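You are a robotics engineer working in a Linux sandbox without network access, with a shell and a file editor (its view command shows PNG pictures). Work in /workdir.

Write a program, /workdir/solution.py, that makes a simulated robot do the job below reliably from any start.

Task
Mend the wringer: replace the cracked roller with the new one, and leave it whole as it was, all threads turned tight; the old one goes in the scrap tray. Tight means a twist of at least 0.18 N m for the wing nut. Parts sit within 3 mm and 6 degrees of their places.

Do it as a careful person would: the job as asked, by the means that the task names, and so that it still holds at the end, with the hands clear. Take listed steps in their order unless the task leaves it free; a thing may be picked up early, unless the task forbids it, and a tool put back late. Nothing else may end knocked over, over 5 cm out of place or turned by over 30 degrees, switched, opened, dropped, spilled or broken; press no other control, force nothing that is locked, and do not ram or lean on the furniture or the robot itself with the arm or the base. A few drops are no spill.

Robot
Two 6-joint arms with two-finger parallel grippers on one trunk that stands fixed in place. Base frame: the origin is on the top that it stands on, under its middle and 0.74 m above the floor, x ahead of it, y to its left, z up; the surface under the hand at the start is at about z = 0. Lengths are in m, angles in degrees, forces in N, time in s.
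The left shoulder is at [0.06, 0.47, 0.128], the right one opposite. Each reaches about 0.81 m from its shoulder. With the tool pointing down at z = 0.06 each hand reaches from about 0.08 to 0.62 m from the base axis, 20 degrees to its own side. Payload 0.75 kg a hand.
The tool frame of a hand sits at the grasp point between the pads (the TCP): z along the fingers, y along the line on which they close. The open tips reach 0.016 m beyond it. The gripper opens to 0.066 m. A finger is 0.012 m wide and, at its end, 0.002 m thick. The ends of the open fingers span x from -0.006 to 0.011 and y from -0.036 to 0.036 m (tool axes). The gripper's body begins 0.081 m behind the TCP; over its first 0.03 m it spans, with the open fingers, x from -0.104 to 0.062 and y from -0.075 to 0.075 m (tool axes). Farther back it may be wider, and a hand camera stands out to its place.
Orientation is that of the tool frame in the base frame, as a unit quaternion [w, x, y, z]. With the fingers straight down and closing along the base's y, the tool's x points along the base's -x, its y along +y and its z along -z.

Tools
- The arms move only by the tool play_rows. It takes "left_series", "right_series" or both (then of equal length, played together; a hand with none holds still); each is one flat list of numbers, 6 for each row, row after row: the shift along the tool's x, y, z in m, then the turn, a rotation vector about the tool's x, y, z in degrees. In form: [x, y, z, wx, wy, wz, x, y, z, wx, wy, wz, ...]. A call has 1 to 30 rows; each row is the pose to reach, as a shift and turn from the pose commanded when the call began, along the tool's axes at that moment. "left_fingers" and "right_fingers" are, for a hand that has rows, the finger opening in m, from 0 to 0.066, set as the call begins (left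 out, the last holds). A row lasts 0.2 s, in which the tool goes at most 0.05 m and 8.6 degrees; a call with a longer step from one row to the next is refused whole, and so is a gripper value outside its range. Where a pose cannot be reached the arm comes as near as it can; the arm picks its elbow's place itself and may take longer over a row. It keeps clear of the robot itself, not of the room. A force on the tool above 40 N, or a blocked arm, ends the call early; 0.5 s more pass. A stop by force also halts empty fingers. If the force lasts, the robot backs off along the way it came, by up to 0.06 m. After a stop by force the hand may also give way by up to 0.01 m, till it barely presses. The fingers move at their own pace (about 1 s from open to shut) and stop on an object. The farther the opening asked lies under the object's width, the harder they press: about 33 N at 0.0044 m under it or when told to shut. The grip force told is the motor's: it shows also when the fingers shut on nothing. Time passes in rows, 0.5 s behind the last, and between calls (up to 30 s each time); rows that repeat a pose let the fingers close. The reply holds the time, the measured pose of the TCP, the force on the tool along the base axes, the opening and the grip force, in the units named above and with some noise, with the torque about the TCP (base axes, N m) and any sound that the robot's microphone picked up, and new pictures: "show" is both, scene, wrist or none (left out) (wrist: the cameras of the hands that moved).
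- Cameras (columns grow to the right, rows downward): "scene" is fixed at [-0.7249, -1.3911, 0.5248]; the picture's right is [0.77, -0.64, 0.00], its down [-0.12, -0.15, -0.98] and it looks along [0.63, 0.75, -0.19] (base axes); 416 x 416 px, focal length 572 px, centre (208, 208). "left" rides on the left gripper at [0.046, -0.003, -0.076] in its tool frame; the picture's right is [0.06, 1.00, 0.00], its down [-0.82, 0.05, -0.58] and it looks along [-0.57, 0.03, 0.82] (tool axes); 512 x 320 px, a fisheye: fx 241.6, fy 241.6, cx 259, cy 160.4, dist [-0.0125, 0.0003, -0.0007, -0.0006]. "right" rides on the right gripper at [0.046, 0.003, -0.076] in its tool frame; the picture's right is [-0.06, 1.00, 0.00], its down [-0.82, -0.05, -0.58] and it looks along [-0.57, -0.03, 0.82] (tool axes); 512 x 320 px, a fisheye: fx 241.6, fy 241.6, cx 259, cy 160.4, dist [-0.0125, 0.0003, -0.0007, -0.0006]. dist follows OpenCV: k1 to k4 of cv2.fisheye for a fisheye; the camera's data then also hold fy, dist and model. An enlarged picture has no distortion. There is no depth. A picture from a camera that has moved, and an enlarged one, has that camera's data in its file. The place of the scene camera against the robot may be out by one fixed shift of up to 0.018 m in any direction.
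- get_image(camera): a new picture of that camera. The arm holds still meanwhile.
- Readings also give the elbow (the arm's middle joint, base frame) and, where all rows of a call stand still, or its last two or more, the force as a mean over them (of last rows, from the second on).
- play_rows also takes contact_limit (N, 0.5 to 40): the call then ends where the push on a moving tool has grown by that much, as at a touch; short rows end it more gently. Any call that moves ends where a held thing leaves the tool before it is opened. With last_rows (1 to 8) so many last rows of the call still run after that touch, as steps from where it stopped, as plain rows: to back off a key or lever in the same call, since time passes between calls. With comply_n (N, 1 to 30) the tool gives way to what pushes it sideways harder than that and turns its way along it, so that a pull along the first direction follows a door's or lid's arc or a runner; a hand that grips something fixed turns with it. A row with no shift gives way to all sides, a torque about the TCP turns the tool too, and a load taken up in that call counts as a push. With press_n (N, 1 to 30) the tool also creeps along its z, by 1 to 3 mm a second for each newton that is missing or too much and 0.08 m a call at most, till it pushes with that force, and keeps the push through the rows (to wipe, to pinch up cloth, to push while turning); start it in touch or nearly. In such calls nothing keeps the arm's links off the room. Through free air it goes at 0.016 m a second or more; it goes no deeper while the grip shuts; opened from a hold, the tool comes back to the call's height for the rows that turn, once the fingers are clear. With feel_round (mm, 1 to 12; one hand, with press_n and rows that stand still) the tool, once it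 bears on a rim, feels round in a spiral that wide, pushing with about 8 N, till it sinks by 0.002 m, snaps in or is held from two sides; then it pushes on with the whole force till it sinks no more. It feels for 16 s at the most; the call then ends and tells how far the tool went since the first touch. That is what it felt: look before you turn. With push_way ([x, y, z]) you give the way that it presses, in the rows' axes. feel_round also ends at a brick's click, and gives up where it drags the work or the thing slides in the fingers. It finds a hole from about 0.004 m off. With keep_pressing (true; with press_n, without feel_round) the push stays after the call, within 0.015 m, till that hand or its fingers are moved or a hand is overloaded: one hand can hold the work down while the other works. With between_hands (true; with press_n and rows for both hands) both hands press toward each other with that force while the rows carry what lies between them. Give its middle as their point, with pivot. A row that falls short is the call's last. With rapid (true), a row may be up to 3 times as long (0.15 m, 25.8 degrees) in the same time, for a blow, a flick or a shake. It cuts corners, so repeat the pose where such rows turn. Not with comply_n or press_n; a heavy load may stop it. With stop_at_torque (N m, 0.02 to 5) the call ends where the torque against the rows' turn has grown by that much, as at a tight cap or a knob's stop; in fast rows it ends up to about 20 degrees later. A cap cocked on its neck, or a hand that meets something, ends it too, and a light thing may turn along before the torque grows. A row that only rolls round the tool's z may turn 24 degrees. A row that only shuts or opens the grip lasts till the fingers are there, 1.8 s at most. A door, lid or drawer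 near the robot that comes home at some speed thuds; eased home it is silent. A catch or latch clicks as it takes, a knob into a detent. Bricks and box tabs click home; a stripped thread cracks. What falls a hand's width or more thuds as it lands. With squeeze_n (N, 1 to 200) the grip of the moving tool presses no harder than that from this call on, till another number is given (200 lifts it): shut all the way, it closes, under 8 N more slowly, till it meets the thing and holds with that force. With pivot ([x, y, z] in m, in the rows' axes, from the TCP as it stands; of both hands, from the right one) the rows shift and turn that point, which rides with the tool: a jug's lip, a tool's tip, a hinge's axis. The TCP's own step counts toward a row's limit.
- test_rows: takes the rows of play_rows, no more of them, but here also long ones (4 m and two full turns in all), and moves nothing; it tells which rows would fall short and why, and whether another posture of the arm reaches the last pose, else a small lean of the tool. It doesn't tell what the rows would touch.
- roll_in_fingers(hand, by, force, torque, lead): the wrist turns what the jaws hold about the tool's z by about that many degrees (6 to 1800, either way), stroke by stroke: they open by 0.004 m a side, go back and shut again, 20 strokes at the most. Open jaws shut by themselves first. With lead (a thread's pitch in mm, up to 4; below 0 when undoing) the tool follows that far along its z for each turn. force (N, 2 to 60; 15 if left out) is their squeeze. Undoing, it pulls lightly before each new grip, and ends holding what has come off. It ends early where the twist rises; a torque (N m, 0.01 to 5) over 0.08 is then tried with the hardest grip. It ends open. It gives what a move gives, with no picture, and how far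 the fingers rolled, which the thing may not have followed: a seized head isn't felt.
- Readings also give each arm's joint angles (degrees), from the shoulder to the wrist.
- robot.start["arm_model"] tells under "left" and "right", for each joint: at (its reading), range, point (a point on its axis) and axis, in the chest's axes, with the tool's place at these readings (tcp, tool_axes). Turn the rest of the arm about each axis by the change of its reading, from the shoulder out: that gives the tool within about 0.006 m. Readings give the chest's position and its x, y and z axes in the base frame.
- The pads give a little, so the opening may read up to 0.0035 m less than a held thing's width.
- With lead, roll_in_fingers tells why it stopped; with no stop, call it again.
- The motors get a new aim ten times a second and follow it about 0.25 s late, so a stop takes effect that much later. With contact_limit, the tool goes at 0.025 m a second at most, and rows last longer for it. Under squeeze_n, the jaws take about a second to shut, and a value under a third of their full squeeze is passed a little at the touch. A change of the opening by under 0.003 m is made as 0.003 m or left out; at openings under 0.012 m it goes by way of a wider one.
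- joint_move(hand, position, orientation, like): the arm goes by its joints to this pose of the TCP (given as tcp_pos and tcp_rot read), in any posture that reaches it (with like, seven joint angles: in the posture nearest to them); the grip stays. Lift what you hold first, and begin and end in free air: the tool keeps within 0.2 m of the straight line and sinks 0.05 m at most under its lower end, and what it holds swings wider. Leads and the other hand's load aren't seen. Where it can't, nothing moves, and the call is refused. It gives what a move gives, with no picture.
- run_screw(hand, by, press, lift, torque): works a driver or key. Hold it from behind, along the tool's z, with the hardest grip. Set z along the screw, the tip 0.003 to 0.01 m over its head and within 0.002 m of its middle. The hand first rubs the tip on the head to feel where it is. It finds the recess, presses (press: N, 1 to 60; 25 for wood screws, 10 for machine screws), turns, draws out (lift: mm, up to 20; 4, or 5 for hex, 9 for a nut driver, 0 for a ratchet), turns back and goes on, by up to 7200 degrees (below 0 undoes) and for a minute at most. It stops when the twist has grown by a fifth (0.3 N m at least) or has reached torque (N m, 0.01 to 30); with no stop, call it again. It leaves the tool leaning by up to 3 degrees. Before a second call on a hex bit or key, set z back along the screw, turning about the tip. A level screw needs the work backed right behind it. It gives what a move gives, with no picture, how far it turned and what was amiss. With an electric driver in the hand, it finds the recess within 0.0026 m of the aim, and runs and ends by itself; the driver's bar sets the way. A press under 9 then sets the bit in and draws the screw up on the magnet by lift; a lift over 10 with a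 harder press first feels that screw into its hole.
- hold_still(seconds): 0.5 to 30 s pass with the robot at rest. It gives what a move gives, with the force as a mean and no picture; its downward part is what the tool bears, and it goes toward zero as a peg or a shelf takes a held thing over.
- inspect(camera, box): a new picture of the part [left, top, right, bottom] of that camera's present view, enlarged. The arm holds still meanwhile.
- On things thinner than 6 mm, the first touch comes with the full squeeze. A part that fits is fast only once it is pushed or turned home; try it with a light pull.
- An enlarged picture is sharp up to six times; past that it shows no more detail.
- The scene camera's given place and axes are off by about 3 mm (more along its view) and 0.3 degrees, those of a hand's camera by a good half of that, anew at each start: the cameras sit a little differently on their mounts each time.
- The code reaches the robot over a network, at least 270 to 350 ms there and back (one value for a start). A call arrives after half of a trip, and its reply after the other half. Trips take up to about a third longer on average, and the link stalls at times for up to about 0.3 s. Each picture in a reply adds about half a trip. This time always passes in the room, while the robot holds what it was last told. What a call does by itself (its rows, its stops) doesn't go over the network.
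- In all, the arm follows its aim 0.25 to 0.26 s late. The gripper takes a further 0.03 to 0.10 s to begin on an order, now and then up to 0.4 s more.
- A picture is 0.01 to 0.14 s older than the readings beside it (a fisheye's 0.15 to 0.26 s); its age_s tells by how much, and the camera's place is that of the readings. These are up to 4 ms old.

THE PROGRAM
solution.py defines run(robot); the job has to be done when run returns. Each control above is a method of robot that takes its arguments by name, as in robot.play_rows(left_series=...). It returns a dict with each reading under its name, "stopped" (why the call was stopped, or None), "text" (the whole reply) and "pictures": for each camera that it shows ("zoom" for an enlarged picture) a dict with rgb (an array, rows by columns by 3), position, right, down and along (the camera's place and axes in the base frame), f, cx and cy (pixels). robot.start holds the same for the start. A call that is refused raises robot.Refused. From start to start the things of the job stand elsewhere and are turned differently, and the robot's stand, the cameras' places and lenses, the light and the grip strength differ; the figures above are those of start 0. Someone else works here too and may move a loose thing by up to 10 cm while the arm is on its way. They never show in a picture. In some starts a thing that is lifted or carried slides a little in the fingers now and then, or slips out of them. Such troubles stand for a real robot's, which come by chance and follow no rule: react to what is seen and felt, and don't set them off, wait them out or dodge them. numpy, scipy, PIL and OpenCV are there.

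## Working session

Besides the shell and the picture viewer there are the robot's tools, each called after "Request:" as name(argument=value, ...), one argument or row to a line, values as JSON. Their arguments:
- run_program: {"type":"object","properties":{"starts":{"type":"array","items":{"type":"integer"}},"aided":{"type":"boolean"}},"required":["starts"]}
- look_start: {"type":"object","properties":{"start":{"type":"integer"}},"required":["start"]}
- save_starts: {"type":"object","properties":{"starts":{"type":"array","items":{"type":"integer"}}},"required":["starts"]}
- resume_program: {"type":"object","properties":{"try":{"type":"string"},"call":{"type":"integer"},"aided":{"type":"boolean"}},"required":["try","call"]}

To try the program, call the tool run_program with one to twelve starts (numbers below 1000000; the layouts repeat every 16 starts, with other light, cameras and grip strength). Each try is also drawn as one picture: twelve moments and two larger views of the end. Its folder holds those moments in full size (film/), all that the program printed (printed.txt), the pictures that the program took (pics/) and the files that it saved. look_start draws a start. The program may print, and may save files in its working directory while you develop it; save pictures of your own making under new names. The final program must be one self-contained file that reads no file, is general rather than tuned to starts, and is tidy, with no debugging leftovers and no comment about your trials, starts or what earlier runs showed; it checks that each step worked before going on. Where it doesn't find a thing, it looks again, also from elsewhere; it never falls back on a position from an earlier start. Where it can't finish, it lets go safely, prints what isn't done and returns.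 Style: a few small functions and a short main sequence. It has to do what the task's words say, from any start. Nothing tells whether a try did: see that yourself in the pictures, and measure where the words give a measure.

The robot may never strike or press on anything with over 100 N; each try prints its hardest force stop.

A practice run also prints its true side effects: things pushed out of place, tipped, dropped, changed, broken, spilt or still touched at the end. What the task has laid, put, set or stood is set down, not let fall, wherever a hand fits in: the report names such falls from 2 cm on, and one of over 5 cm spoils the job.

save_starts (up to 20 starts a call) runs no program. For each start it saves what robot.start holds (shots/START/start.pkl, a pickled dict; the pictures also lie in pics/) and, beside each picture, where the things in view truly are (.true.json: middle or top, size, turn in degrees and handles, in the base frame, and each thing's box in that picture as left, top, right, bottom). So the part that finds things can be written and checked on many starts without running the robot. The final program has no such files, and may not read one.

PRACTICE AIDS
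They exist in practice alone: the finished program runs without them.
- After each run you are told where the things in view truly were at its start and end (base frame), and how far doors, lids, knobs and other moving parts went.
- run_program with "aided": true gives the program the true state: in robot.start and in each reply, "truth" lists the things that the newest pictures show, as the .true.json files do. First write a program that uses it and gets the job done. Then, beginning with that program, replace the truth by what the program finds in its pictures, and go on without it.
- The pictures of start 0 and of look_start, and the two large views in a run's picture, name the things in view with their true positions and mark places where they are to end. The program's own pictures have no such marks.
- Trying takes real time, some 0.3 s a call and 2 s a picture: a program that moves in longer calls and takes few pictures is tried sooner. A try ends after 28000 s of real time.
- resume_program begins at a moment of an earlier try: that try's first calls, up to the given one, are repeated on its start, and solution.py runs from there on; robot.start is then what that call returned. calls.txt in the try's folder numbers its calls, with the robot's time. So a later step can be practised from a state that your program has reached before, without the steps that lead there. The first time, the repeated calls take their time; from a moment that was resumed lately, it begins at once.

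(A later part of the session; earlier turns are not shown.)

```bash
cd /workdir; cat dev/src/f_moves.py
```

```text
# ---------------------------------------------------------------- planning

OVERVIEWS = [(300, 170), (210, 110), (260, 380), (420, 490)]
APPROACH = 45
# Margins round the hand, and room between the part and the open fingers.
ROOMY, TIGHT = [(10, 26), (6, 26), (3, 26), (3, 12)], [(0, 12), (-2, 8)]
# The directions in which the hand may rise from the two ends of a way, and the margins to keep on it.
UP, FRONT = (0, 0, 1), (-2, 0, 1)
SLANTS = [(UP, UP), *(pair for x, y in product((0, .7, -.7), repeat=2) if x or y
                      for pair in (((x, y, 1), UP), (UP, (x, y, 1))))]
ROUTES = list(product(SLANTS, (14, 9, 5, 1)))
# A long part rather leaves or enters the wringer by the front than swings close by a stud.
LONG_ROUTES = [ROUTES[0], ((FRONT, UP), 14), ((UP, FRONT), 14), *ROUTES[1:]]


def overview(arm, number):
    x, y = OVERVIEWS[number]
    return arm.base @ down((x, y * arm.side, 300), 0, -12)


def ways(arm, columns):
    """Corners of ways between two columns of poses, low and short ones first: across, by the front, or plumb."""
    found = []
    for z in sorted({T[2, 3] for column in columns for T in column}) if all(columns) else ():
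        A, B = (min(column, key=lambda T: abs(T[2, 3] - z)) for column in columns)
        between, top = arm.line(A, B, 10), max(A[2, 3], B[2, 3])
        found.append((A[2, 3] + B[2, 3], [A, B]))
        for turned, y in product((.5, 0, 1), (0, 150, 300)):
            corner = pose((-120, y * arm.side, top), between[int(turned * (len(between) - 1))][:3, :3])
            found.append((2 * top + 100 + (norm(gap(corner, A)[:3]) + norm(gap(corner, B)[:3])) / 10, [A, corner, B]))
        if min(tilt_of(A), tilt_of(B)) < 155:
            found.append((2 * top + 300, [A, *(down((*T[:2, 3], top), heading(T)) for T in (A, B)), B]))
    return [way for _, way in sorted(found, key=lambda f: f[0])]


def travel(bench, arm, goal, **options):
    """Moves the hand, and what it holds, along a clear way."""
    start, around, points = arm.tool, bench.around(arm, arm.part), hand_points(round(arm.opening) if arm.part else OPEN)
    if (np.abs(gap(goal, start))[[0, 1, 3, 4, 5]] < (8, 8, 3, 3, 5)).all():
        return arm.move(goal, step=15, **options)
    if arm.part:
        points = np.vstack([points, apply(arm.hold, arm.part.points)])

    def clear(T):
        swept = apply(T, points)
        return (170 < arm.stretch(T) < REACH + 8 - margin / 2 and swept[:, 2].min() > 12
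                and clear_of(swept, around, margin) and clear_of(arm.forearm(T), around, 30))

    def column(end, slant):
        apart = [thing for thing in around if clear_of(apply(end, points), [thing], -3)]
        poses = (pose(np.multiply(slant, max(0, z - end[2, 3]))) @ end for z in range(0, 301, 15))
        return list(filter(clear, takewhile(lambda T: clear_of(apply(T, points), apart, -3), poses)))

    for slants, margin in LONG_ROUTES if arm.part and not arm.part.small else ROUTES:
        for way in ways(arm, list(map(column, (start, goal), slants))):
            if all(clear(T) for A, B in zip(way, way[1:]) for T in arm.line(A, B, 15)):
                print('   travel', arm.name, margin, slants if slants != (UP, UP) else '', [T[:3, 3].round().tolist() for T in way])  # DEV
                stops = [B for A, B in zip([start, *way], [*way, goal]) if norm(gap(A, B)) > .01]
                with suppress(Unreachable):
                    return arm.move(*stops, step=20 if arm.part else 35, **options)
    raise Trouble(f'the {arm.name} hand has no clear way')


def retire(bench, arm):
    if np.abs(gap(arm.tool, overview(arm, 2))).max() > 25:
        travel(bench, arm, overview(arm, 2))


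def effort(arm, part, T, grip):
    """How awkward the grip is with the part at T: a tilted hand, a twisted wrist, a stretched arm."""
    tool = T @ grip
    return ((180 - tilt_of(tool)) / 10 + abs(arm.wrist(tool) - arm.bearing(tool)) / 400 * on_wringer(T)
            + max(0, arm.stretch(raised(tool, part.lift(T))) - 560) / 8)


def easiest(bench, arm, part, poses, grip, margin, room):
    """Of some poses of the part, the easiest one at which the opened hand has space for this grip, or None."""
    hand = np.vstack([hand_points(part.opening(grip, room)), hand_points(part.opening(grip, 0))])
    others, least = bench.others(part), np.where(hand[:, 2] < -40, min(margin, 3) + 5, -6)
    for T in sorted(poses, key=lambda T: round(effort(arm, part, T, grip), 2)):
        tool = T @ grip
        points, stations = apply(tool, hand), (tool, raised(tool, part.lift(T)), backed(tool, APPROACH))
        if (max(map(arm.stretch, stations)) < REACH and (points[:, 2] > least).all()
                and clear_of(points, others, margin) and clear_of(arm.forearm(tool), others, 35 + margin / 2)
                and all(map(arm.reaches, stations))):
            return T


def plan(bench, part, goals, makeshift, failures):
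    """The easiest arm, grip and opening to bring the part to one of the goals. A round part is turned to suit.

    Tight fits and skewed grips are only tried after failures.
    """
    def cost(arm, grip):
        ends = sum(min(effort(arm, part, T, grip) for T in poses) for poses in (starts, goals[:16]))
        return ends + abs(grip[1, 3]) / 8 + arm.stretch(part.T @ grip) / 300 + np.ptp(part.between(grip)) / 30

    starts, grips = part.alike(part.T), part.grips()
    if makeshift:
        starts, grips = [part.T], part.makeshift_grips((0, 45, 22, 68)[failures // 4 % 4])
    options = sorted(product(bench.arms, grips), key=lambda option: cost(*option))
    for (margin, room), (arm, grip) in product(ROOMY + TIGHT * bool(failures), options):
        start = easiest(bench, arm, part, starts, grip, margin, room)
        if start is not None and easiest(bench, arm, part, goals, grip, max(0, margin), 26) is not None:
            part.T = start
            print('  plan', part.name, arm.name, makeshift, margin, room, 'tilt %.0f' % (180 - tilt_of(start @ grip)), grip[:3, 3].round(), part.between(grip).round())  # DEV
            return arm, grip, part.opening(grip, room)
    raise Trouble(f'no hand can move the {part.name}')


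def parking(bench, part, R=np.eye(3), suits=None):
    """Poses of the part, turned by R, on bare table and clear of all else; the handiest first."""
    def free(T):
        points = apply(T, part.points)
        return (all(200 + margin < arm.stretch(down(T[:3, 3])) < REACH - 20 for arm in arms)
                and norm(gap(T, bench.body.T)[:2]) > 175 and bench.bare.at(points, 'table').min() > .35
                and clear_of(points, bench.others(part), margin) and clear_of(points, reserved, margin + 12)
                and (suits is None or suits(T)))

    def distance(T):
        return norm([T[0, 3] + 110, T[1, 3] - 1.7 * part.seat[1, 3], 0 if part.toppled else wrap(heading(T), 180)])

    carrier, rest = bench.holder(part) or bench.nearest(part.T), part.resting(R)
    reserved = [thing for owner, thing in bench.reserved.items() if owner is not part]
    yaws = range(0, 360, 45 if tilt_of(rest) > 1 or part.toppled else 90) if part.small else (0, 30, -30, 90, -90)
    grid = product(range(-220, 200, 20), range(-500, 500, 20), yaws)
    spots = sorted((upright((x, y, 0), yaw) @ rest for x, y, yaw in grid), key=distance)
    for arms, margin in product(({carrier, bench.nearest(part.seat)}, {carrier}), (38, 28, 18)):
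        found = list(islice(filter(free, spots), (3 if suits else 20) * len(yaws)))
        if len(found) > len(yaws):
            break
    if not found:
        raise Trouble(f'there is no room for the {part.name}')
    return found


# ---------------------------------------------------------------- looking

SPINS = [(0, 0, 0, 0, 0, spin) for spin in (0, 22, -22, 90)]


def survey(bench):
    """Views of the whole table."""
    views = []
    for arm, number in product(bench.arms, range(len(OVERVIEWS))):
        travel(bench, arm, overview(arm, number), opening=OPEN)
        views.append(bench.look(arm))
    return views


def glance(bench, T):
    """Two crossed views from over a place."""
    arm = bench.nearest(T)
    retire(bench, bench.other(arm))
    views, around = [], bench.around(arm)
    for turn in (-45, 45):
        for back, z in product(np.linspace(0, 1, 11), (200, 250, 300)):
            x, y, _ = T[:3, 3] + back * (overview(arm, 0)[:3, 3] - T[:3, 3])
            post = down((x, y, z), arm.bearing(down(T[:3, 3])) + turn)
            if arm.reaches(post) and clear_of(apply(post, hand_points(OPEN)), around, 40):
                travel(bench, arm, post, opening=OPEN)
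                views.append(bench.look(arm))
                break
    return views


def look_for(bench, thing, place):
    """Looks for a thing round a place; it takes views of the whole table to show the ends of a long one."""
    views = glance(bench, place)
    for view, other in product(views, bench.others(thing, bench.body, bench.frame)):
        if not other.small and not on_wringer(other.T):
            bench.refit(bench.nearest(place), view, other, [4, 4, .5, .1, .1, 2])
    return bench.search(thing, views if thing.small else views + survey(bench), (thing.T, *thing.perches))


def find_again(bench, thing):
    """Looks for a thing that may have been moved or have fallen: where it was, and then ever farther off."""
    places = [pose((x, y, 0)) for x in (-170, 90) for y in range(-450, 451, 225)]
    for place in (thing.T, *sorted(places, key=lambda T: norm(gap(T, thing.T)[:2]))):
        if look_for(bench, thing, place) and (norm(gap(thing.T, place)[:2]) < 50 or look_for(bench, thing, thing.T)):
            return
    raise Trouble(f'the {thing.name} is nowhere to be seen')


def measure(bench, arm):
    """Finds how the part sits in the fingers; tells whether it saw that."""
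    part, view = arm.part, bench.look(arm)
    slips, tilt = [(0, 0, z, 0, tilt, 0) for z, tilt in product((0, 6, 12), part.tilts)], max(.5, max(part.tilts) / 4)
    seen = bench.refit(arm, view, part, [3, .7, 2, .7, tilt, 6 if part.small else .5], slips, view.tool)
    if part.small:
        bench.refit(arm, arm.look(zoom=[176, 50, 336, 210]), part, [1.5, .5, 1, .5, tilt / 2, 8], frame=view.tool)
    arm.hold = inv(arm.tool) @ part.T
    return seen


def watch(bench, arm):
    """Has the other hand look at the end of a long part over the wringer; tells whether it saw it.

    What is amiss along the part is put down to the grip, and the rest to the arm.
    """
    helper, part = bench.other(arm), arm.part
    post = down((-15, 215 * helper.side, part.seat[2, 3] + 100 if part is bench.bar else 235), 0, 6)
    if np.abs(gap(helper.tool, post)).max() > 15:
        travel(bench, helper, post)
    guesses = [(0, y, 0, 0, 0, 0) for y in (0, 7, -7, 14, -14)]
    seen = bench.refit(helper, bench.look(helper), part, [2, 4, 1, 1, .2, .7], guesses, pose(part.T[:3, 3]))
    arm.errors[18:] += gap(part.T @ inv(arm.hold), arm.tool) * (1, 0, 1, 1, 1, 1)
    arm.hold = inv(arm.tool) @ part.T
    return seen


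# ---------------------------------------------------------------- handling

def shut_on(arm, part, T, makeshift):
    """Goes in to the tool pose T and shuts the fingers on the part."""
    opening = arm.opening
    arm.move(raised(backed(T, 4), 5), raised(T, 4), step=8)
    arm.settle(raised(T, 4), .8, 2)
    arm.move(T, step=2, free=False)
    if arm.push > 6:
        arm.relax()
    error = gap(arm.tool, T)  # DEV
    arm.grip(0)
    print('   shut', part.name, error, arm.opening, arm.value('contact_force'))  # DEV
    if not (arm.opening > 2 if makeshift else abs(arm.opening - part.width) < 3.5):
        back_off(arm, opening)
        raise Lost(f'the fingers did not get the {part.name}')
    arm.load(part)
    arm.hold[1, 3] -= part.between(inv(arm.hold)).mean()


def lift(bench, arm, makeshift):
    start, height = arm.tool, arm.part.lift(arm.part.T)
    end = backed(start, height + 16) if makeshift else raised(start, height)
    arm.move(nudge(start, gap(end, start) / 2), step=5, free=False)
    arm.move(end, step=5)
    measure(bench, arm)


def fetch(bench, part, goals, makeshift, failures):
    """Picks the part up so that it can go to one of the goals."""
    for _ in range(3):
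        arm, grip, opening = plan(bench, part, goals, makeshift, failures)
        retire(bench, bench.other(arm))
        travel(bench, arm, backed(part.T @ grip, APPROACH), opening=opening)
        expected, view, tilt = part.T, bench.look(arm), 4 if part.toppled else .2 if part.small else 1.7
        if not (part.fitted or bench.refit(arm, view, part, [5, 5, 3, tilt, tilt, 6], SPINS) or failures > 1):
            raise Lost(f'the {part.name} is not where it was')
        if np.abs(gap(part.T, expected)).max() < 7:
            shut_on(arm, part, part.T @ grip, makeshift)
            lift(bench, arm, makeshift)
            return arm
    raise Lost(f'the {part.name} keeps moving')


def lower(arm, T, start):
    """Lowers the hand from a height over the tool pose T till it bears on something."""
    for height in (*np.linspace(start, 0, int(start / 8) + 2)[1:], -3, -5, -7, -9, -11, -14):
        arm.move(raised(T, height), step=3, free=False)
        print('   lower %.1f' % height, gap(arm.tool, raised(T, height))[:3], arm.value('contact_force'))  # DEV
        if gap(arm.tool, T)[2] - height > (5.5 if height >= 0 else 4) + 6 * arm.part.mass or arm.push > 11:
            return


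def set_down(bench, arm, goals):
    """Brings the held part to rest at one of the goals."""
    part = arm.part
    choices = (easiest(bench, arm, part, goals, inv(arm.hold), margin, 26) for margin in (10, 6, 3, -2))
    goal = next((T for T in choices if T is not None), None)
    if goal is None:
        raise Trouble(f'the {arm.name} hand has nowhere to put the {part.name}')
    fitting = on_wringer(goal)
    entrance = part.depth + part.seat[2, 3] - goal[2, 3] if fitting else 26 * (part is bench.old)
    goal = DEV.bias(part, fitting) @ goal  # DEV
    aim = part.mouth(goal) if fitting else goal
    fitting and part.small and print('  aim', part.name, gap(aim, goal)[:2])  # DEV
    travel(bench, arm, raised(aim, entrance + 14) @ inv(arm.hold))
    for look in (measure,) if not fitting else (measure, measure) if part.small else (measure, watch, watch):
        if not look(bench, arm) and fitting:
            raise Trouble(f'the {part.name} cannot be made out in the hand')
        above = raised(aim, entrance + 14) @ inv(arm.hold)
        if arm.stretch(above) > REACH + 3:
            raise Trouble(f'the {part.name} has slid in the fingers')
        arm.settle(raised(above, -7), .6 if fitting else 2)
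    lower(arm, aim @ inv(arm.hold), entrance + 7)
    if fitting:
        part.landings.append((gap(aim, goal)[:2], gap(part.T, goal)[:2]))
        if not part.small:
            measure(bench, arm)
    print('  set down', part.name, gap(part.T, goal), 'stretch %.0f tilt %.0f' % (arm.stretch(above), 180 - tilt_of(above)))  # DEV
    if not (np.abs(gap(part.T, goal)) < ((6, 6, max(3, entrance / 3), 3.5, 3.5, 6) if fitting else 12)).all():
        arm.move(above, step=5, free=False)
        raise Trouble(f'the {part.name} did not go home')


def back_off(arm, opening):
    arm.grip(opening)
    arm.move(backed(arm.tool, APPROACH), step=10)


def release(bench, arm):
    """Lets go of the part and makes sure that it stays."""
    part, opening = arm.part, min(OPEN, arm.opening + 28)
    arm.load(None)
    arm.relax()
    back_off(arm, opening)
    if part.small and not part.fitted:
        R = part.T[:3, :3] if part.toppled else rot([0, 0, heading(part.T)])
        part.T = pose((*part.T[:2, 3], part.resting(R)[2, 3]), R)
    spread = [1, 2, 1, .3, .3, 2] if part.fitted else [4, 4, 2, .3, .3, 8]
    if not bench.refit(arm, bench.look(arm), part, spread) and not part.fitted:
        raise Lost(f'the {part.name} did not stay where it was put')


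def detour(bench, part, failures):
    """Where the part has to go first, if anywhere.

    One that has toppled is tipped back onto its foot, or else moved as it lies to where a hand has room for that.
    After three failures, a part is put down to be taken anew.
    """
    def tippable(T):
        near = [nudge(T, np.array([d, d, 0, 0, 0, d])) for d in (0, 12, -12)]
        return any(all(easiest(bench, arm, part, [T], grip, 16, 26) is not None for T in near)
                   for arm, grip in product(bench.arms, grips))

    if not part.toppled:
        return parking(bench, part) if failures % 4 == 3 else None
    tipped = pose(R=rot(unit(np.cross(part.T[:3, 2], (0, 0, 1))) * min(90, tilt_of(part.T)))) @ part.T
    grips = [grip for grip in part.makeshift_grips(0) if tilt_of(tipped @ grip) > 133]
    return parking(bench, part, part.T[:3, :3], tippable) if failures % 2 else parking(bench, part, tipped[:3, :3])


def bring(bench, part, goals, finish=release):
    """Takes the part to one of the poses that the function `goals` gives; one that fell there is set down anew."""
    failures = 0
    for _ in range(32):
        try:
            stops = detour(bench, part, failures)
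            places = stops or goals(bench, part)
            if part.lies_at(places) and not (stops or part.fitted or bench.holder(part) or part.dropped and failures < 7):
                return
            makeshift = bool(stops) and part.small and not part.fitted
            arm = bench.holder(part) or fetch(bench, part, places, makeshift, failures)
            set_down(bench, arm, places)
            if not stops:
                return finish(bench, arm)
            release(bench, arm)
            find_again(bench, part)
            failures = 0
        except Lost as trouble:
            print(trouble)
            DEV.trouble(bench, trouble)  # DEV
            believed = part.T
            find_again(bench, part)
            failures = failures + 1 if np.abs(gap(part.T, believed)).max() < 8 else 0
        except Trouble as trouble:
            print(trouble)
            DEV.trouble(bench, trouble)  # DEV
            failures += 1
    raise Trouble(f'the {part.name} could not be moved')
```

```bash
cd /workdir; cat dev/src/e_bench.py; cat dev/src/d_arm.py
```

```text
# ---------------------------------------------------------------- the bench

OPEN = 66


def on_wringer(T):
    return T[2, 3] > 90


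def on_floor(T, things):
    """The pose T, raised from the table onto the floor of a thing where there is one."""
    depth = cast(things, np.array([*T[:2, 3], 9]), np.array([[0, 0, -1]]))[0][0]
    return raised(T, max(0, 9 - depth))


class Part(Thing):
    """A part of the wringer.

    depth: how far it sits in its seat; chamfer: how far outward the seat's mouth lies;
    point: where the fingers take it; width: what they then read.
    sides, leans and shifts vary the grip; rolls and turns leave the part looking the same.
    tilts: the tilts in the fingers that the hand's own camera can tell apart.
    falls: the spins and tilts with which it may lie after a fall; waists: the heights and sides to take it by then.
    """
    sides, leans, shifts, rolls, turns, falls = (90, -90), (0,), (0,), (0,), (0,), ()
    chamfer, mass, tilts, dropped = 0, .05, (0, 8, -8, 16, -16), False

    def __init__(self, name, solids, seat):
        super().__init__(solids, pose(seat))
        self.name, self.seat, self.points, self.landings = name, self.T, skin(solids, 4 if self.small else 8), []
        self.rests = [self.resting(np.eye(3)), *(self.resting(rot([0, tilt * s, 0]) @ rot([0, 0, spin]))
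                                                  for spin, tilt in self.falls for s in (1, -1))]
        self.perches = [self.seat @ twist([0, 0, self.depth * rise, tilt, 0, 0])
                        for rise, tilt in ((0, 0), (1, 0), (.5, 5), (.5, -5))]

    def resting(self, R):
        """The pose, turned by R, in which it touches the table round the origin."""
        points = self.points @ R.T
        return pose(-(points.min(0) + points.max(0) * (1, 1, 0)) / (2, 2, 1), R)

    @property
    def fitted(self):
        return on_wringer(self.T) and norm(gap(self.T, self.seat)[:2]) < 12 and not self.toppled

    @property
    def toppled(self):
        return self.small and tilt_of(self.T) > 40

    def fall(self):
        """Guesses where it has fallen: a small part to the table, a long one at least down to the studs."""
        height = 0 if self.small else min(self.T[2, 3], STUD_TOP + 10)
        self.T, self.dropped = upright((*self.T[:2, 3], height), heading(self.T)), True

    def lies_at(self, places):
        return any(norm(gap(self.T, T)[:2]) < 38 and abs(gap(self.T, T)[2]) < 10 for T in places)

    def grips(self):
        """The proper tool poses, in the part's frame."""
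        return [upright((0, shift, self.point[1]), side) @ down((self.point[0], 0, 0), 0, lean)
                for side, lean, shift in product(self.sides, self.leans, self.shifts)]

    def makeshift_grips(self, skew):
        """Tool poses that would hold a small part as it lies, with the fingertips just off what it lies on."""
        x, y, _ = self.T[:3, 2 * self.toppled]
        floor, grips = apply(self.T, self.points)[:, 2].min(), []
        for (waist, side), turn, lean in product(self.waists, (0, 180), (0, 15, -15, 30, -30, 45, -45)):
            middle, angle = apply(self.T, (0, 0, waist)), np.radians(abs(lean))
            yaw = np.degrees(np.arctan2(y, x)) + side + turn + skew
            depth = (min(middle[2] - floor - .5, 10) - 5 * np.sin(angle)) / np.cos(angle)
            grips.append(inv(self.T) @ down(middle, yaw, lean) @ pose([-3, 0, depth - 16]))
        return grips

    def between(self, grip):
        """From where to where the part reaches between the fingers."""
        x, y, z = apply(inv(grip), self.points).T
        y = np.append(y[(np.abs(x - 3) < 9) & (z < 16)], 0)
        return np.array([y.min(), y.max()])

    def opening(self, grip, room):
        return min(OPEN, round(2 * np.abs(self.between(grip)).max()) + room)

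    def alike(self, T):
        """The poses that come to the same as T."""
        return [T @ pose(R=rot([0, 0, turn]) @ rot([0, roll, 0])) for roll in self.rolls for turn in self.turns]

    def mouth(self, T):
        """Where to lower it, to have it go in at T."""
        return pose([0, np.sign(T[1, 3]) * self.chamfer, 0]) @ T

    def lift(self, T):
        """How far to raise it from T to have it clear."""
        return 14 + self.depth * on_wringer(T)


class Nut(Part):
    depth, point, width, sides, turns = STUD_TOP - BAR_TOP, (1, 17), 16.5, (90,), (0, 180)
    falls, waists, tilts = ((0, 118), (15, 90), (-15, 90)), ((13, 0), (5, 90)), (0,)

    def __init__(self, name, y):
        super().__init__(name, nut_shape(), (0, y, BAR_TOP))
        self.perches = [upright((0, y, THREAD_START), yaw) for yaw in range(0, 180, 20)]

    def mouth(self, T):
        """T, shifted to where the stud is likeliest to be after the landings that have missed it."""
        shifts = np.array(list(product(np.linspace(-4, 4, 33), repeat=2)))
        odds, drift = -(shifts ** 2).sum(1) / 5, 0
        for aimed, landed in self.landings:
            odds += np.log(1 - .7 * np.exp(-((shifts - landed) ** 2).sum(1) / 4))
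            drift += np.clip(landed - aimed, -2, 2) / (len(self.landings) + 1)
        return pose([*shifts[odds.argmax()] - drift, 0]) @ T


class Bar(Part):
    depth, point, width, leans, mass = STUD_TOP - BAR_TOP + 16, (2.5, 12), 33.3, (0, 10, -10, 20, -20), .15


class Bearing(Part):
    depth, chamfer, point, width, leans = 23.5, 1, (2.5, 47), 16.5, (0, 10, -10)
    falls, waists = ((0, 90), (90, 90), (0, 55), (90, 55), (90, 22)), ((40, 0), (13, 0))


class Roller(Part):
    depth, point, width, mass = 30.5, (1, 3), 44, .45
    sides, leans, shifts = (90,), (0, 10, -10, 20, -20, 30, -30), (0, 12, -12, 24, -24)
    rolls, turns = (0, 10, -10, 20, -20, 30, -30), (0, 180)


class Bench:
    """The arms, and what is known of the things on the table."""

    def __init__(self, robot):
        self.arms = [Arm(robot, 'left', 1), Arm(robot, 'right', -1)]
        self.body, self.frame, self.tray = Thing(robot_shape()), Thing(frame_shape()), Thing(tray_shape())
        self.nuts = [Nut(f'{arm.name} wing nut', STUD_Y * arm.side) for arm in self.arms]
        self.bearings = [Bearing(f'{arm.name} bearing', bearing_shape(), (0, 131.5 * arm.side, 104))
                         for arm in self.arms]
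        self.bar = Bar('pressure bar', bar_shape(), (0, 0, BAR_TOP - 8))
        self.old = Roller('cracked roller', roller_shape('cracked'), (0, 0, 102))
        self.new = Roller('new roller', roller_shape('cream'), (0, 0, 102))
        self.things = [self.body, self.frame, *self.nuts, *self.bearings, self.bar, self.old]
        self.tray.name, self.bare, self.reserved = 'scrap tray', None, {self.new: self.new}

    def other(self, arm):
        return self.arms[arm is self.arms[0]]

    def nearest(self, T):
        return min(self.arms, key=lambda arm: arm.stretch(down(T[:3, 3])))

    def holder(self, part):
        return next((arm for arm in self.arms if arm.part is part), None)

    def others(self, *left_out):
        return [thing for thing in self.things if thing not in left_out]

    def around(self, arm, *left_out):
        """What an arm sees and has to avoid."""
        return [*self.others(*left_out), Thing(hand_shape(self.other(arm).opening), self.other(arm).tool)]

    def look(self, arm):
        """A picture, which also calibrates the arm where it shows the wringer."""
        view = arm.look()
        arm.calibrate(view, [self.frame], self.around(arm, self.frame))
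        if arm.part:
            arm.part.T = arm.tool @ arm.hold
        return view

    def refit(self, arm, view, thing, spread, guesses=(np.zeros(6),), frame=None):
        """Moves the thing to where the view shows it, starting from guessed motions; tells whether it is there."""
        frame = upright(thing.T[:3, 3], heading(thing.T)) if frame is None else frame
        around, fits = self.around(arm, thing), []
        for guess in guesses:
            if not fits or fits[0].share < .7:
                guessed = thing.at(frame @ twist(guess) @ inv(frame) @ thing.T)
                fits.append(Fit(view, [guessed], around, frame, spread, 12))
        best = max(fits, key=lambda fit: fit.share + .1 * (fit is fits[0]))
        print('   fit', thing.name, gap(best.T, thing.T), '%.2f %d' % (best.share, best.count), *['%.2f' % f.share for f in fits[:9] if len(fits) > 1])  # DEV
        DEV.fit(self, arm, view, thing, best)  # DEV
        if best.share > .45:
            thing.T = best.T
        return best.share > .45

    def search(self, thing, views, guesses=()):
        """Moves the thing to where the views show it; tells whether they do.

        It may be at a guess or on the table, and a small one also on top of the bar or the wringer.
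        """
        others, count, best, found = self.others(thing), 2 if thing.small else 8, 2, False
        on_table = Evidence(views, others, (50, 0, 0), (340, 620)).best(thing, count)
        likely = [(on_floor(T, others), score) for T, score in on_table]
        tops = [raised(self.bar.T, 8)] if self.bar.fitted else [raised(self.bar.T, 8), pose((0, 0, 116))]
        for top in tops if thing.small else ():
            on_top = Evidence(views, others, top[:3, 3], 70 + 150 * np.abs(top[:2, 1])).best(thing, count)
            likely += [(T, score + .15) for T, score in on_top if abs((inv(top) @ T)[0, 3]) < top[2, 3] / 8 + 18]
        for T, weight in [(T, .9) for T in guesses] + likely:
            spread = [12, 12, 1.5 if thing.small else 3, 1, 1, 8]
            if thing.small and tilt_of(T) > 10:
                spread = [12, 12, 5.5 if on_wringer(T) else 1.5, 7, 7, 8]
            fits = [Fit(view, [thing.at(T)], others, pose(T[:3, 3]), spread, 12) for view in views]
            scores = [weight ** 3 * fit.count * (fit.share - .45) for fit in fits]
            sum(scores) > 0 and print('     try', T[:3, 3], T[:3, 2], round(heading(T)), '%.2f %.1f' % (weight, sum(scores)), [(int(f.count), round(float(f.share), 2)) for f in fits])  # DEV
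            T = fits[np.argmax(scores)].T
            if sum(scores) > best and clear_of(apply(T, [thing.solids[0].middle]), others, -3):
                best, thing.T, found = sum(scores), T, True
        print('   search', thing.name, best, thing.T[:3, 3], thing.T[:3, 2], heading(thing.T))  # DEV
        return found
# ---------------------------------------------------------------- arms

REACH = 597


class Chain:
    """Kinematics of one arm."""
    JOINTS = [0, 1, 3, 4, 5, 6]

    def __init__(self, start, name, base):
        model, chest = start['arm_model'][name], base @ from_axes(start['chest position'], start['chest axes'])
        self.zero, self.range, points, axes = (np.array(model[key])[self.JOINTS]
                                               for key in ('at', 'range', 'point', 'axis'))
        self.points, self.axes = apply(chest, 1000 * points), unit(axes @ chest[:3, :3].T)
        self.range[4, 0] = 12  # a straight wrist would have to spin to follow the tool
        self.tool = chest @ from_axes(model['tcp'], model['tool_axes'])

    def forward(self, q):
        """Tool pose and Jacobian."""
        M, points, axes = np.eye(4), [], []
        for R, point, axis in zip(rot(self.axes * (q - self.zero)[:, None]), self.points, self.axes):
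            points.append(apply(M, point))
            axes.append(M[:3, :3] @ axis)
            M = M @ pose(point - R @ point, R)
        T = M @ self.tool
        return T, np.c_[np.radians(np.cross(axes, T[:3, 3] - points)), axes].T

    def inverse(self, T, q):
        """Joint angles near q for the pose, whatever their ranges."""
        weights = np.array([1, 1, 1, 4, 4, 4])
        for _ in range(40):
            reached, J = self.forward(q)
            miss, J = gap(T, reached), J * weights[:, None]
            if np.abs(miss).max() < .05:
                return q
            step = np.linalg.solve(J.T @ J + .3 * np.eye(6), J.T @ (miss * weights))
            q = q + step * min(1, 20 / np.abs(step).max())
        raise Unreachable(f'{T[:3, 3].round()} is out of reach')

    def reserve(self, q):
        """How far each joint is from the end of its range."""
        return np.minimum(q - self.range[:, 0], self.range[:, 1] - q)


class Arm:
    """One arm with its camera.

    Two Kalman filters make it exact. One holds the errors of the readings: joint offsets, camera mount,
    place of the base, and a local rest. The other holds how far each joint sags and lags behind its command.
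    """

    def __init__(self, robot, name, side):
        self.robot, self.name, self.side, self.reply, self.base = robot, name, side, robot.start, np.eye(4)
        self.chain, self.command = Chain(robot.start, name, self.base), self.read
        self.part, self.hold, self.width = None, None, 0
        self.mount = inv(self.read) @ View(robot.start['pictures'][name], self.base).T
        self.errors = np.zeros(24)
        self.doubt = np.diag(np.ravel([(1, 1, 1, 3, 3, 3), (3, 3, 2, .3, .3, .3),
                                       (20, 20, 2, .3, .3, 3), (.5, .5, .5, .2, .2, .2)]) ** 2)
        self.give = np.array([(0, 0, lag, 0) for lag in (.27, .42, .48, .1, .1, .3)])
        self.give_doubt = np.array([np.diag([.4, .5, .35 * lag, .1]) ** 2 for lag in self.give[:, 2]])
        self.unloaded = self.give, self.give_doubt

    def rebase(self, base):
        self.command = base @ inv(self.base) @ self.command
        self.base, self.chain = base, Chain(self.robot.start, self.name, base)

    def adopt_base(self):
        """Moves the base to where the calibration has found it."""
        centre = pose((0, 0, 100))
        self.rebase(nudge(centre, self.errors[12:18]) @ inv(centre) @ self.base)
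        self.errors[12:18] = 0

    def value(self, key):
        return np.array(self.reply[f'{self.name}_{key}'])

    @property
    def read(self):
        R = Rotation.from_quat(np.roll(self.value('tcp_rot'), -1)).as_matrix()
        return self.base @ pose(1000 * self.value('tcp_pos'), R)

    @property
    def q(self):
        return self.value('joint angles')[Chain.JOINTS]

    @property
    def opening(self):
        return 1000 * self.value('grip_width')

    @property
    def push(self):
        return self.value('contact_force')[2]

    @property
    def tool(self):
        return self.corrected(self.read, self.q)

    def effects(self, T, q, camera=False):
        """How each error moves the tool, or the tool as its camera judges it."""
        R, base = T[:3, :3] * camera, np.eye(6)
        base[:3, 3:] = np.radians(np.cross(np.eye(3), T[:3, 3] - (0, 0, 100))).T
        return np.hstack([self.chain.forward(q)[1], block_diag(R, R), base, np.eye(6)])

    def corrected(self, read, q):
        return nudge(read, self.effects(read, q) @ self.errors)

    def learn(self, effects, measured, noise):
        gain = self.doubt @ effects.T @ inv(effects @ self.doubt @ effects.T + noise)
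        self.errors = self.errors + gain @ measured
        self.doubt = self.doubt - gain @ effects @ self.doubt

    def aim(self, T, q):
        """The reading and joint angles at which the tool truly is at T."""
        read = T
        for _ in range(2):
            read = nudge(read, gap(T, self.corrected(read, q)))
            q = self.chain.inverse(read, q)
        return nudge(read, gap(T, self.corrected(read, q))), q

    def bearing(self, T):
        """The direction from the shoulder to the wrist, which is also the middle of the hand's range of headings."""
        x, y, _ = apply(T, (0, 0, -200)) - self.chain.points[1]
        return np.degrees(np.arctan2(y, x))

    def wrist(self, T):
        """The heading of T, unwrapped."""
        return self.bearing(T) + wrap(heading(T) - self.bearing(T))

    def stretch(self, T):
        return norm(apply(T, (0, 0, -200)) - self.chain.points[1])

    def forearm(self, T):
        """Points from the wrist to the elbow, which stands over the line to the shoulder."""
        wrist, shoulder = apply(T, (0, 0, -200)), self.chain.points[1]
        line = unit(wrist - shoulder)
        rise = unit((0, 0, 1) - line[2] * line) * np.sqrt(303 ** 2 - self.stretch(T) ** 2 / 4)
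        return np.linspace(wrist, (wrist + shoulder) / 2 + rise, 20)

    def reaches(self, T):
        """Whether the pose is within reach with some reserve."""
        if not 200 < self.stretch(T) < REACH or abs(self.bearing(T)) > 120:
            return False
        q, start = self.chain.zero.copy(), self.chain.tool
        q[0] += (self.bearing(T) - self.bearing(start)) * self.chain.axes[0, 2]
        q[5] += (wrap(heading(T) - self.bearing(T)) - wrap(heading(start) - self.bearing(start))) * self.side
        try:
            return (self.chain.reserve(self.aim(T, q)[1]) > (3, 3, 3, 3, 4, 12)).all()
        except Unreachable:
            return False

    def line(self, A, B, step):
        yaw, shift = np.array([0, 0, self.wrist(B) - self.wrist(A)]), B[:3, 3] - A[:3, 3]
        tilt = rotvec(rot(-yaw) @ B[:3, :3] @ A[:3, :3].T)
        count = int(max(norm(shift) / step, norm(tilt + yaw) / 7.5)) + 1
        return [pose(A[:3, 3] + shift * t, rot(yaw * t) @ rot(tilt * t) @ A[:3, :3])
                for t in np.arange(1, count + 1) / count]

    def play(self, commands, opening=None, **options):
        """Sends the commanded poses as rows; tells whether they ran to their end."""
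        poses = [self.command]
        for T in commands:
            step, last = gap(T, poses[-1]), poses[-1]
            local = step[3:] @ last[:3, :3]
            rolls = norm(step[:3]) < 1e-6 and norm(local[:2]) < 1e-6
            count = int(max(norm(step[:3]) / 48, norm(local) / (23 if rolls else 8.4))) + 1
            poses += [nudge(last, step * k / count) for k in range(1, count + 1)]
        if opening is not None:
            options[self.name + '_fingers'] = opening / 1000
        for i in range(1, len(poses), 30):
            steps = [inv(self.command) @ T for T in poses[i:i + 30]]
            rows = [float(v) for T in steps for v in (*T[:3, 3] / 1000, *rotvec(T[:3, :3]))]
            self.reply = self.robot.play_rows(**{self.name + '_series': rows}, **options)
            self.command = self.command @ steps[-1]
            stopped = self.reply['stopped'] or 'out of reach' in self.reply['text']
            if stopped:
                print('   STOP', self.reply['stopped'] or self.reply['text'].split('out of reach')[1][:150])  # DEV
                self.command = self.lead(self.read, self.q)
                break
        if self.part:
            self.part.T = self.tool @ self.hold
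            self.feel()
        return not stopped

    def trail(self, q, way=0):
        """What each joint's sag and lag go by: its lever, and the way it moves."""
        lever = self.chain.forward(q)[1][2] / -10
        return np.c_[np.ones(6), lever, -way * np.ones(6), -way * np.abs(lever)]

    def lead(self, read, q, way=0):
        """The command that brings the joints, moving that way, to a reading; or with no way, rests them there."""
        return nudge(read, -self.chain.forward(q)[1] @ (self.give * self.trail(q, way)).sum(1))

    def feel(self):
        """Makes sure that the part is still between the fingers."""
        if self.opening < self.width - 4:
            self.reply = self.robot.hold_still(seconds=1)
            part, self.width = self.part, self.opening
            if self.opening < 2:
                self.load(None)
                part.fall()
                raise Lost(f'the {part.name} has slipped out of the fingers')

    def load(self, part):
        """Notes what the hand now holds."""
        self.part, self.hold, self.width = part, part and inv(self.tool) @ part.T, self.opening
        if part:
            part.dropped = False
            self.unloaded = self.give.copy(), self.give_doubt.copy()
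            self.give_doubt += np.diag([0, 2, 0, .5]) ** 2 * part.mass ** 2
        else:
            self.give, self.give_doubt = self.unloaded

    def move(self, *goals, step=40, free=True, **options):
        """Straight moves of the true tool. Free ones, which touch nothing, teach sag and lag."""
        start, first = self.tool, self.q
        q = turned = self.aim(start, first)[1]
        way, commands, least = np.zeros(6), [], np.minimum(self.chain.reserve(first), 1) - .5
        for A, B in zip((start, *goals), goals):
            for T in self.line(A, B, step):
                read, q = self.aim(T, q)
                if (self.chain.reserve(q) < least).any():
                    raise Unreachable(f'the {self.name} arm cannot follow the way to {B[:3, 3].round()}')
                moved = np.abs(q - turned) > .03
                way, turned = np.where(moved, np.sign(q - turned), way), np.where(moved, q, turned)
                commands.append(self.lead(read, q, way))
            commands += commands[-1:] * 2
        if not self.play(commands + [self.lead(read, q)], **options):
            raise Trouble(f'the {self.name} hand was stopped on its way')
        distance = norm(gap(goals[-1], start)[:3])
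        self.errors[18:] *= np.exp(-distance / 150)
        self.doubt[18:, 18:] += np.diag([.25] * 3 + [.0225] * 3) * min(1, distance / 100 + .05)
        self.give_doubt += np.diag([np.abs(q - first)[1:3].max() * .006 + .02, 0, .01, 0]) ** 2
        J = self.chain.forward(q)[1]
        misses = np.linalg.solve(J.T @ J + np.eye(6) * .01, J.T @ gap(self.read, read))
        for j in np.flatnonzero(way * free):
            h, doubt = self.trail(q, way)[j], self.give_doubt[j]
            doubt[0, 0] += max(0, misses[j] ** 2 - 9 * h @ doubt @ h - .25)
            gain = doubt @ h / (h @ doubt @ h + .005)
            self.give[j] += gain * misses[j]
            doubt -= np.outer(gain, h @ doubt)

    def settle(self, T, tolerance=.5, tries=3):
        """Comes down to T till it is there; the joints' friction then acts the same way each time."""
        for _ in range(tries):
            if np.abs(gap(self.tool, T)).max() > tolerance:
                self.move(raised(T, 5), T)

    def relax(self):
        """Takes the push off whatever the hand bears on."""
        self.play([self.lead(self.read, self.q)])
        for _ in range(3):
            if self.push > 6:
                self.play([raised(self.command, 1.2)])

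    def grip(self, opening):
        self.play([self.command], opening)

    def look(self, zoom=None):
        if zoom is None:
            picture = self.robot.get_image(camera=self.name)['pictures'][self.name]
        else:
            picture = self.robot.inspect(camera=self.name, box=zoom)['pictures']['zoom']
        view = View(picture, self.base)
        view.read = view.T @ inv(self.mount)
        return self.place(view)

    def place(self, view):
        """Puts the view's camera and the fingers where the calibration has them."""
        view.tool = self.corrected(view.read, self.q)
        view.T = view.tool @ twist(self.errors[6:12]) @ self.mount
        view.own = [Thing(finger_shape(self.opening), view.tool)]
        return view

    def calibrate_mount(self, views):
        shift = np.median([finger_shift(view, view.T @ inv(self.mount), self.opening) for view in views], 0)
        print('   mount', self.name, np.array([finger_shift(view, view.T @ inv(self.mount), self.opening) for view in views]).round(1).tolist())  # DEV
        self.learn(np.eye(24)[6:9], shift - self.errors[6:9], np.diag([.1, .1, .3]))

    def calibrate(self, view, known, others):
        """Corrects the arm by where the view shows the known things; tells whether it found them."""
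        effects = self.effects(view.read, self.q, camera=True)
        spread = 2 * np.sqrt(np.diag(effects @ self.doubt @ effects.T)) + [1, 1, 1, .3, .3, .3]
        fits = []
        for reach in (6, 12, 16, 24) if spread[:3].max() > 10 else (6, 12):
            if not fits or fits[0].share < .7 or spread[:3].max() > 5:
                fits.append(Fit(view, known, others, pose(view.tool[:3, 3]), spread, reach))
        fit = max(fits, key=lambda fit: fit.share)
        print('   cal', self.name, len(fits), gap(inv(fit.motion) @ view.tool, view.tool), '%.2f %d' % (fit.share, fit.count))  # DEV
        if fit.share < .55 or fit.count < 60:
            return False
        noise = inv(fit.information) + np.diag([.04] * 3 + [.005] * 3)
        self.learn(effects, gap(inv(fit.motion) @ view.tool, view.tool), noise)
        self.place(view)
        return True
```

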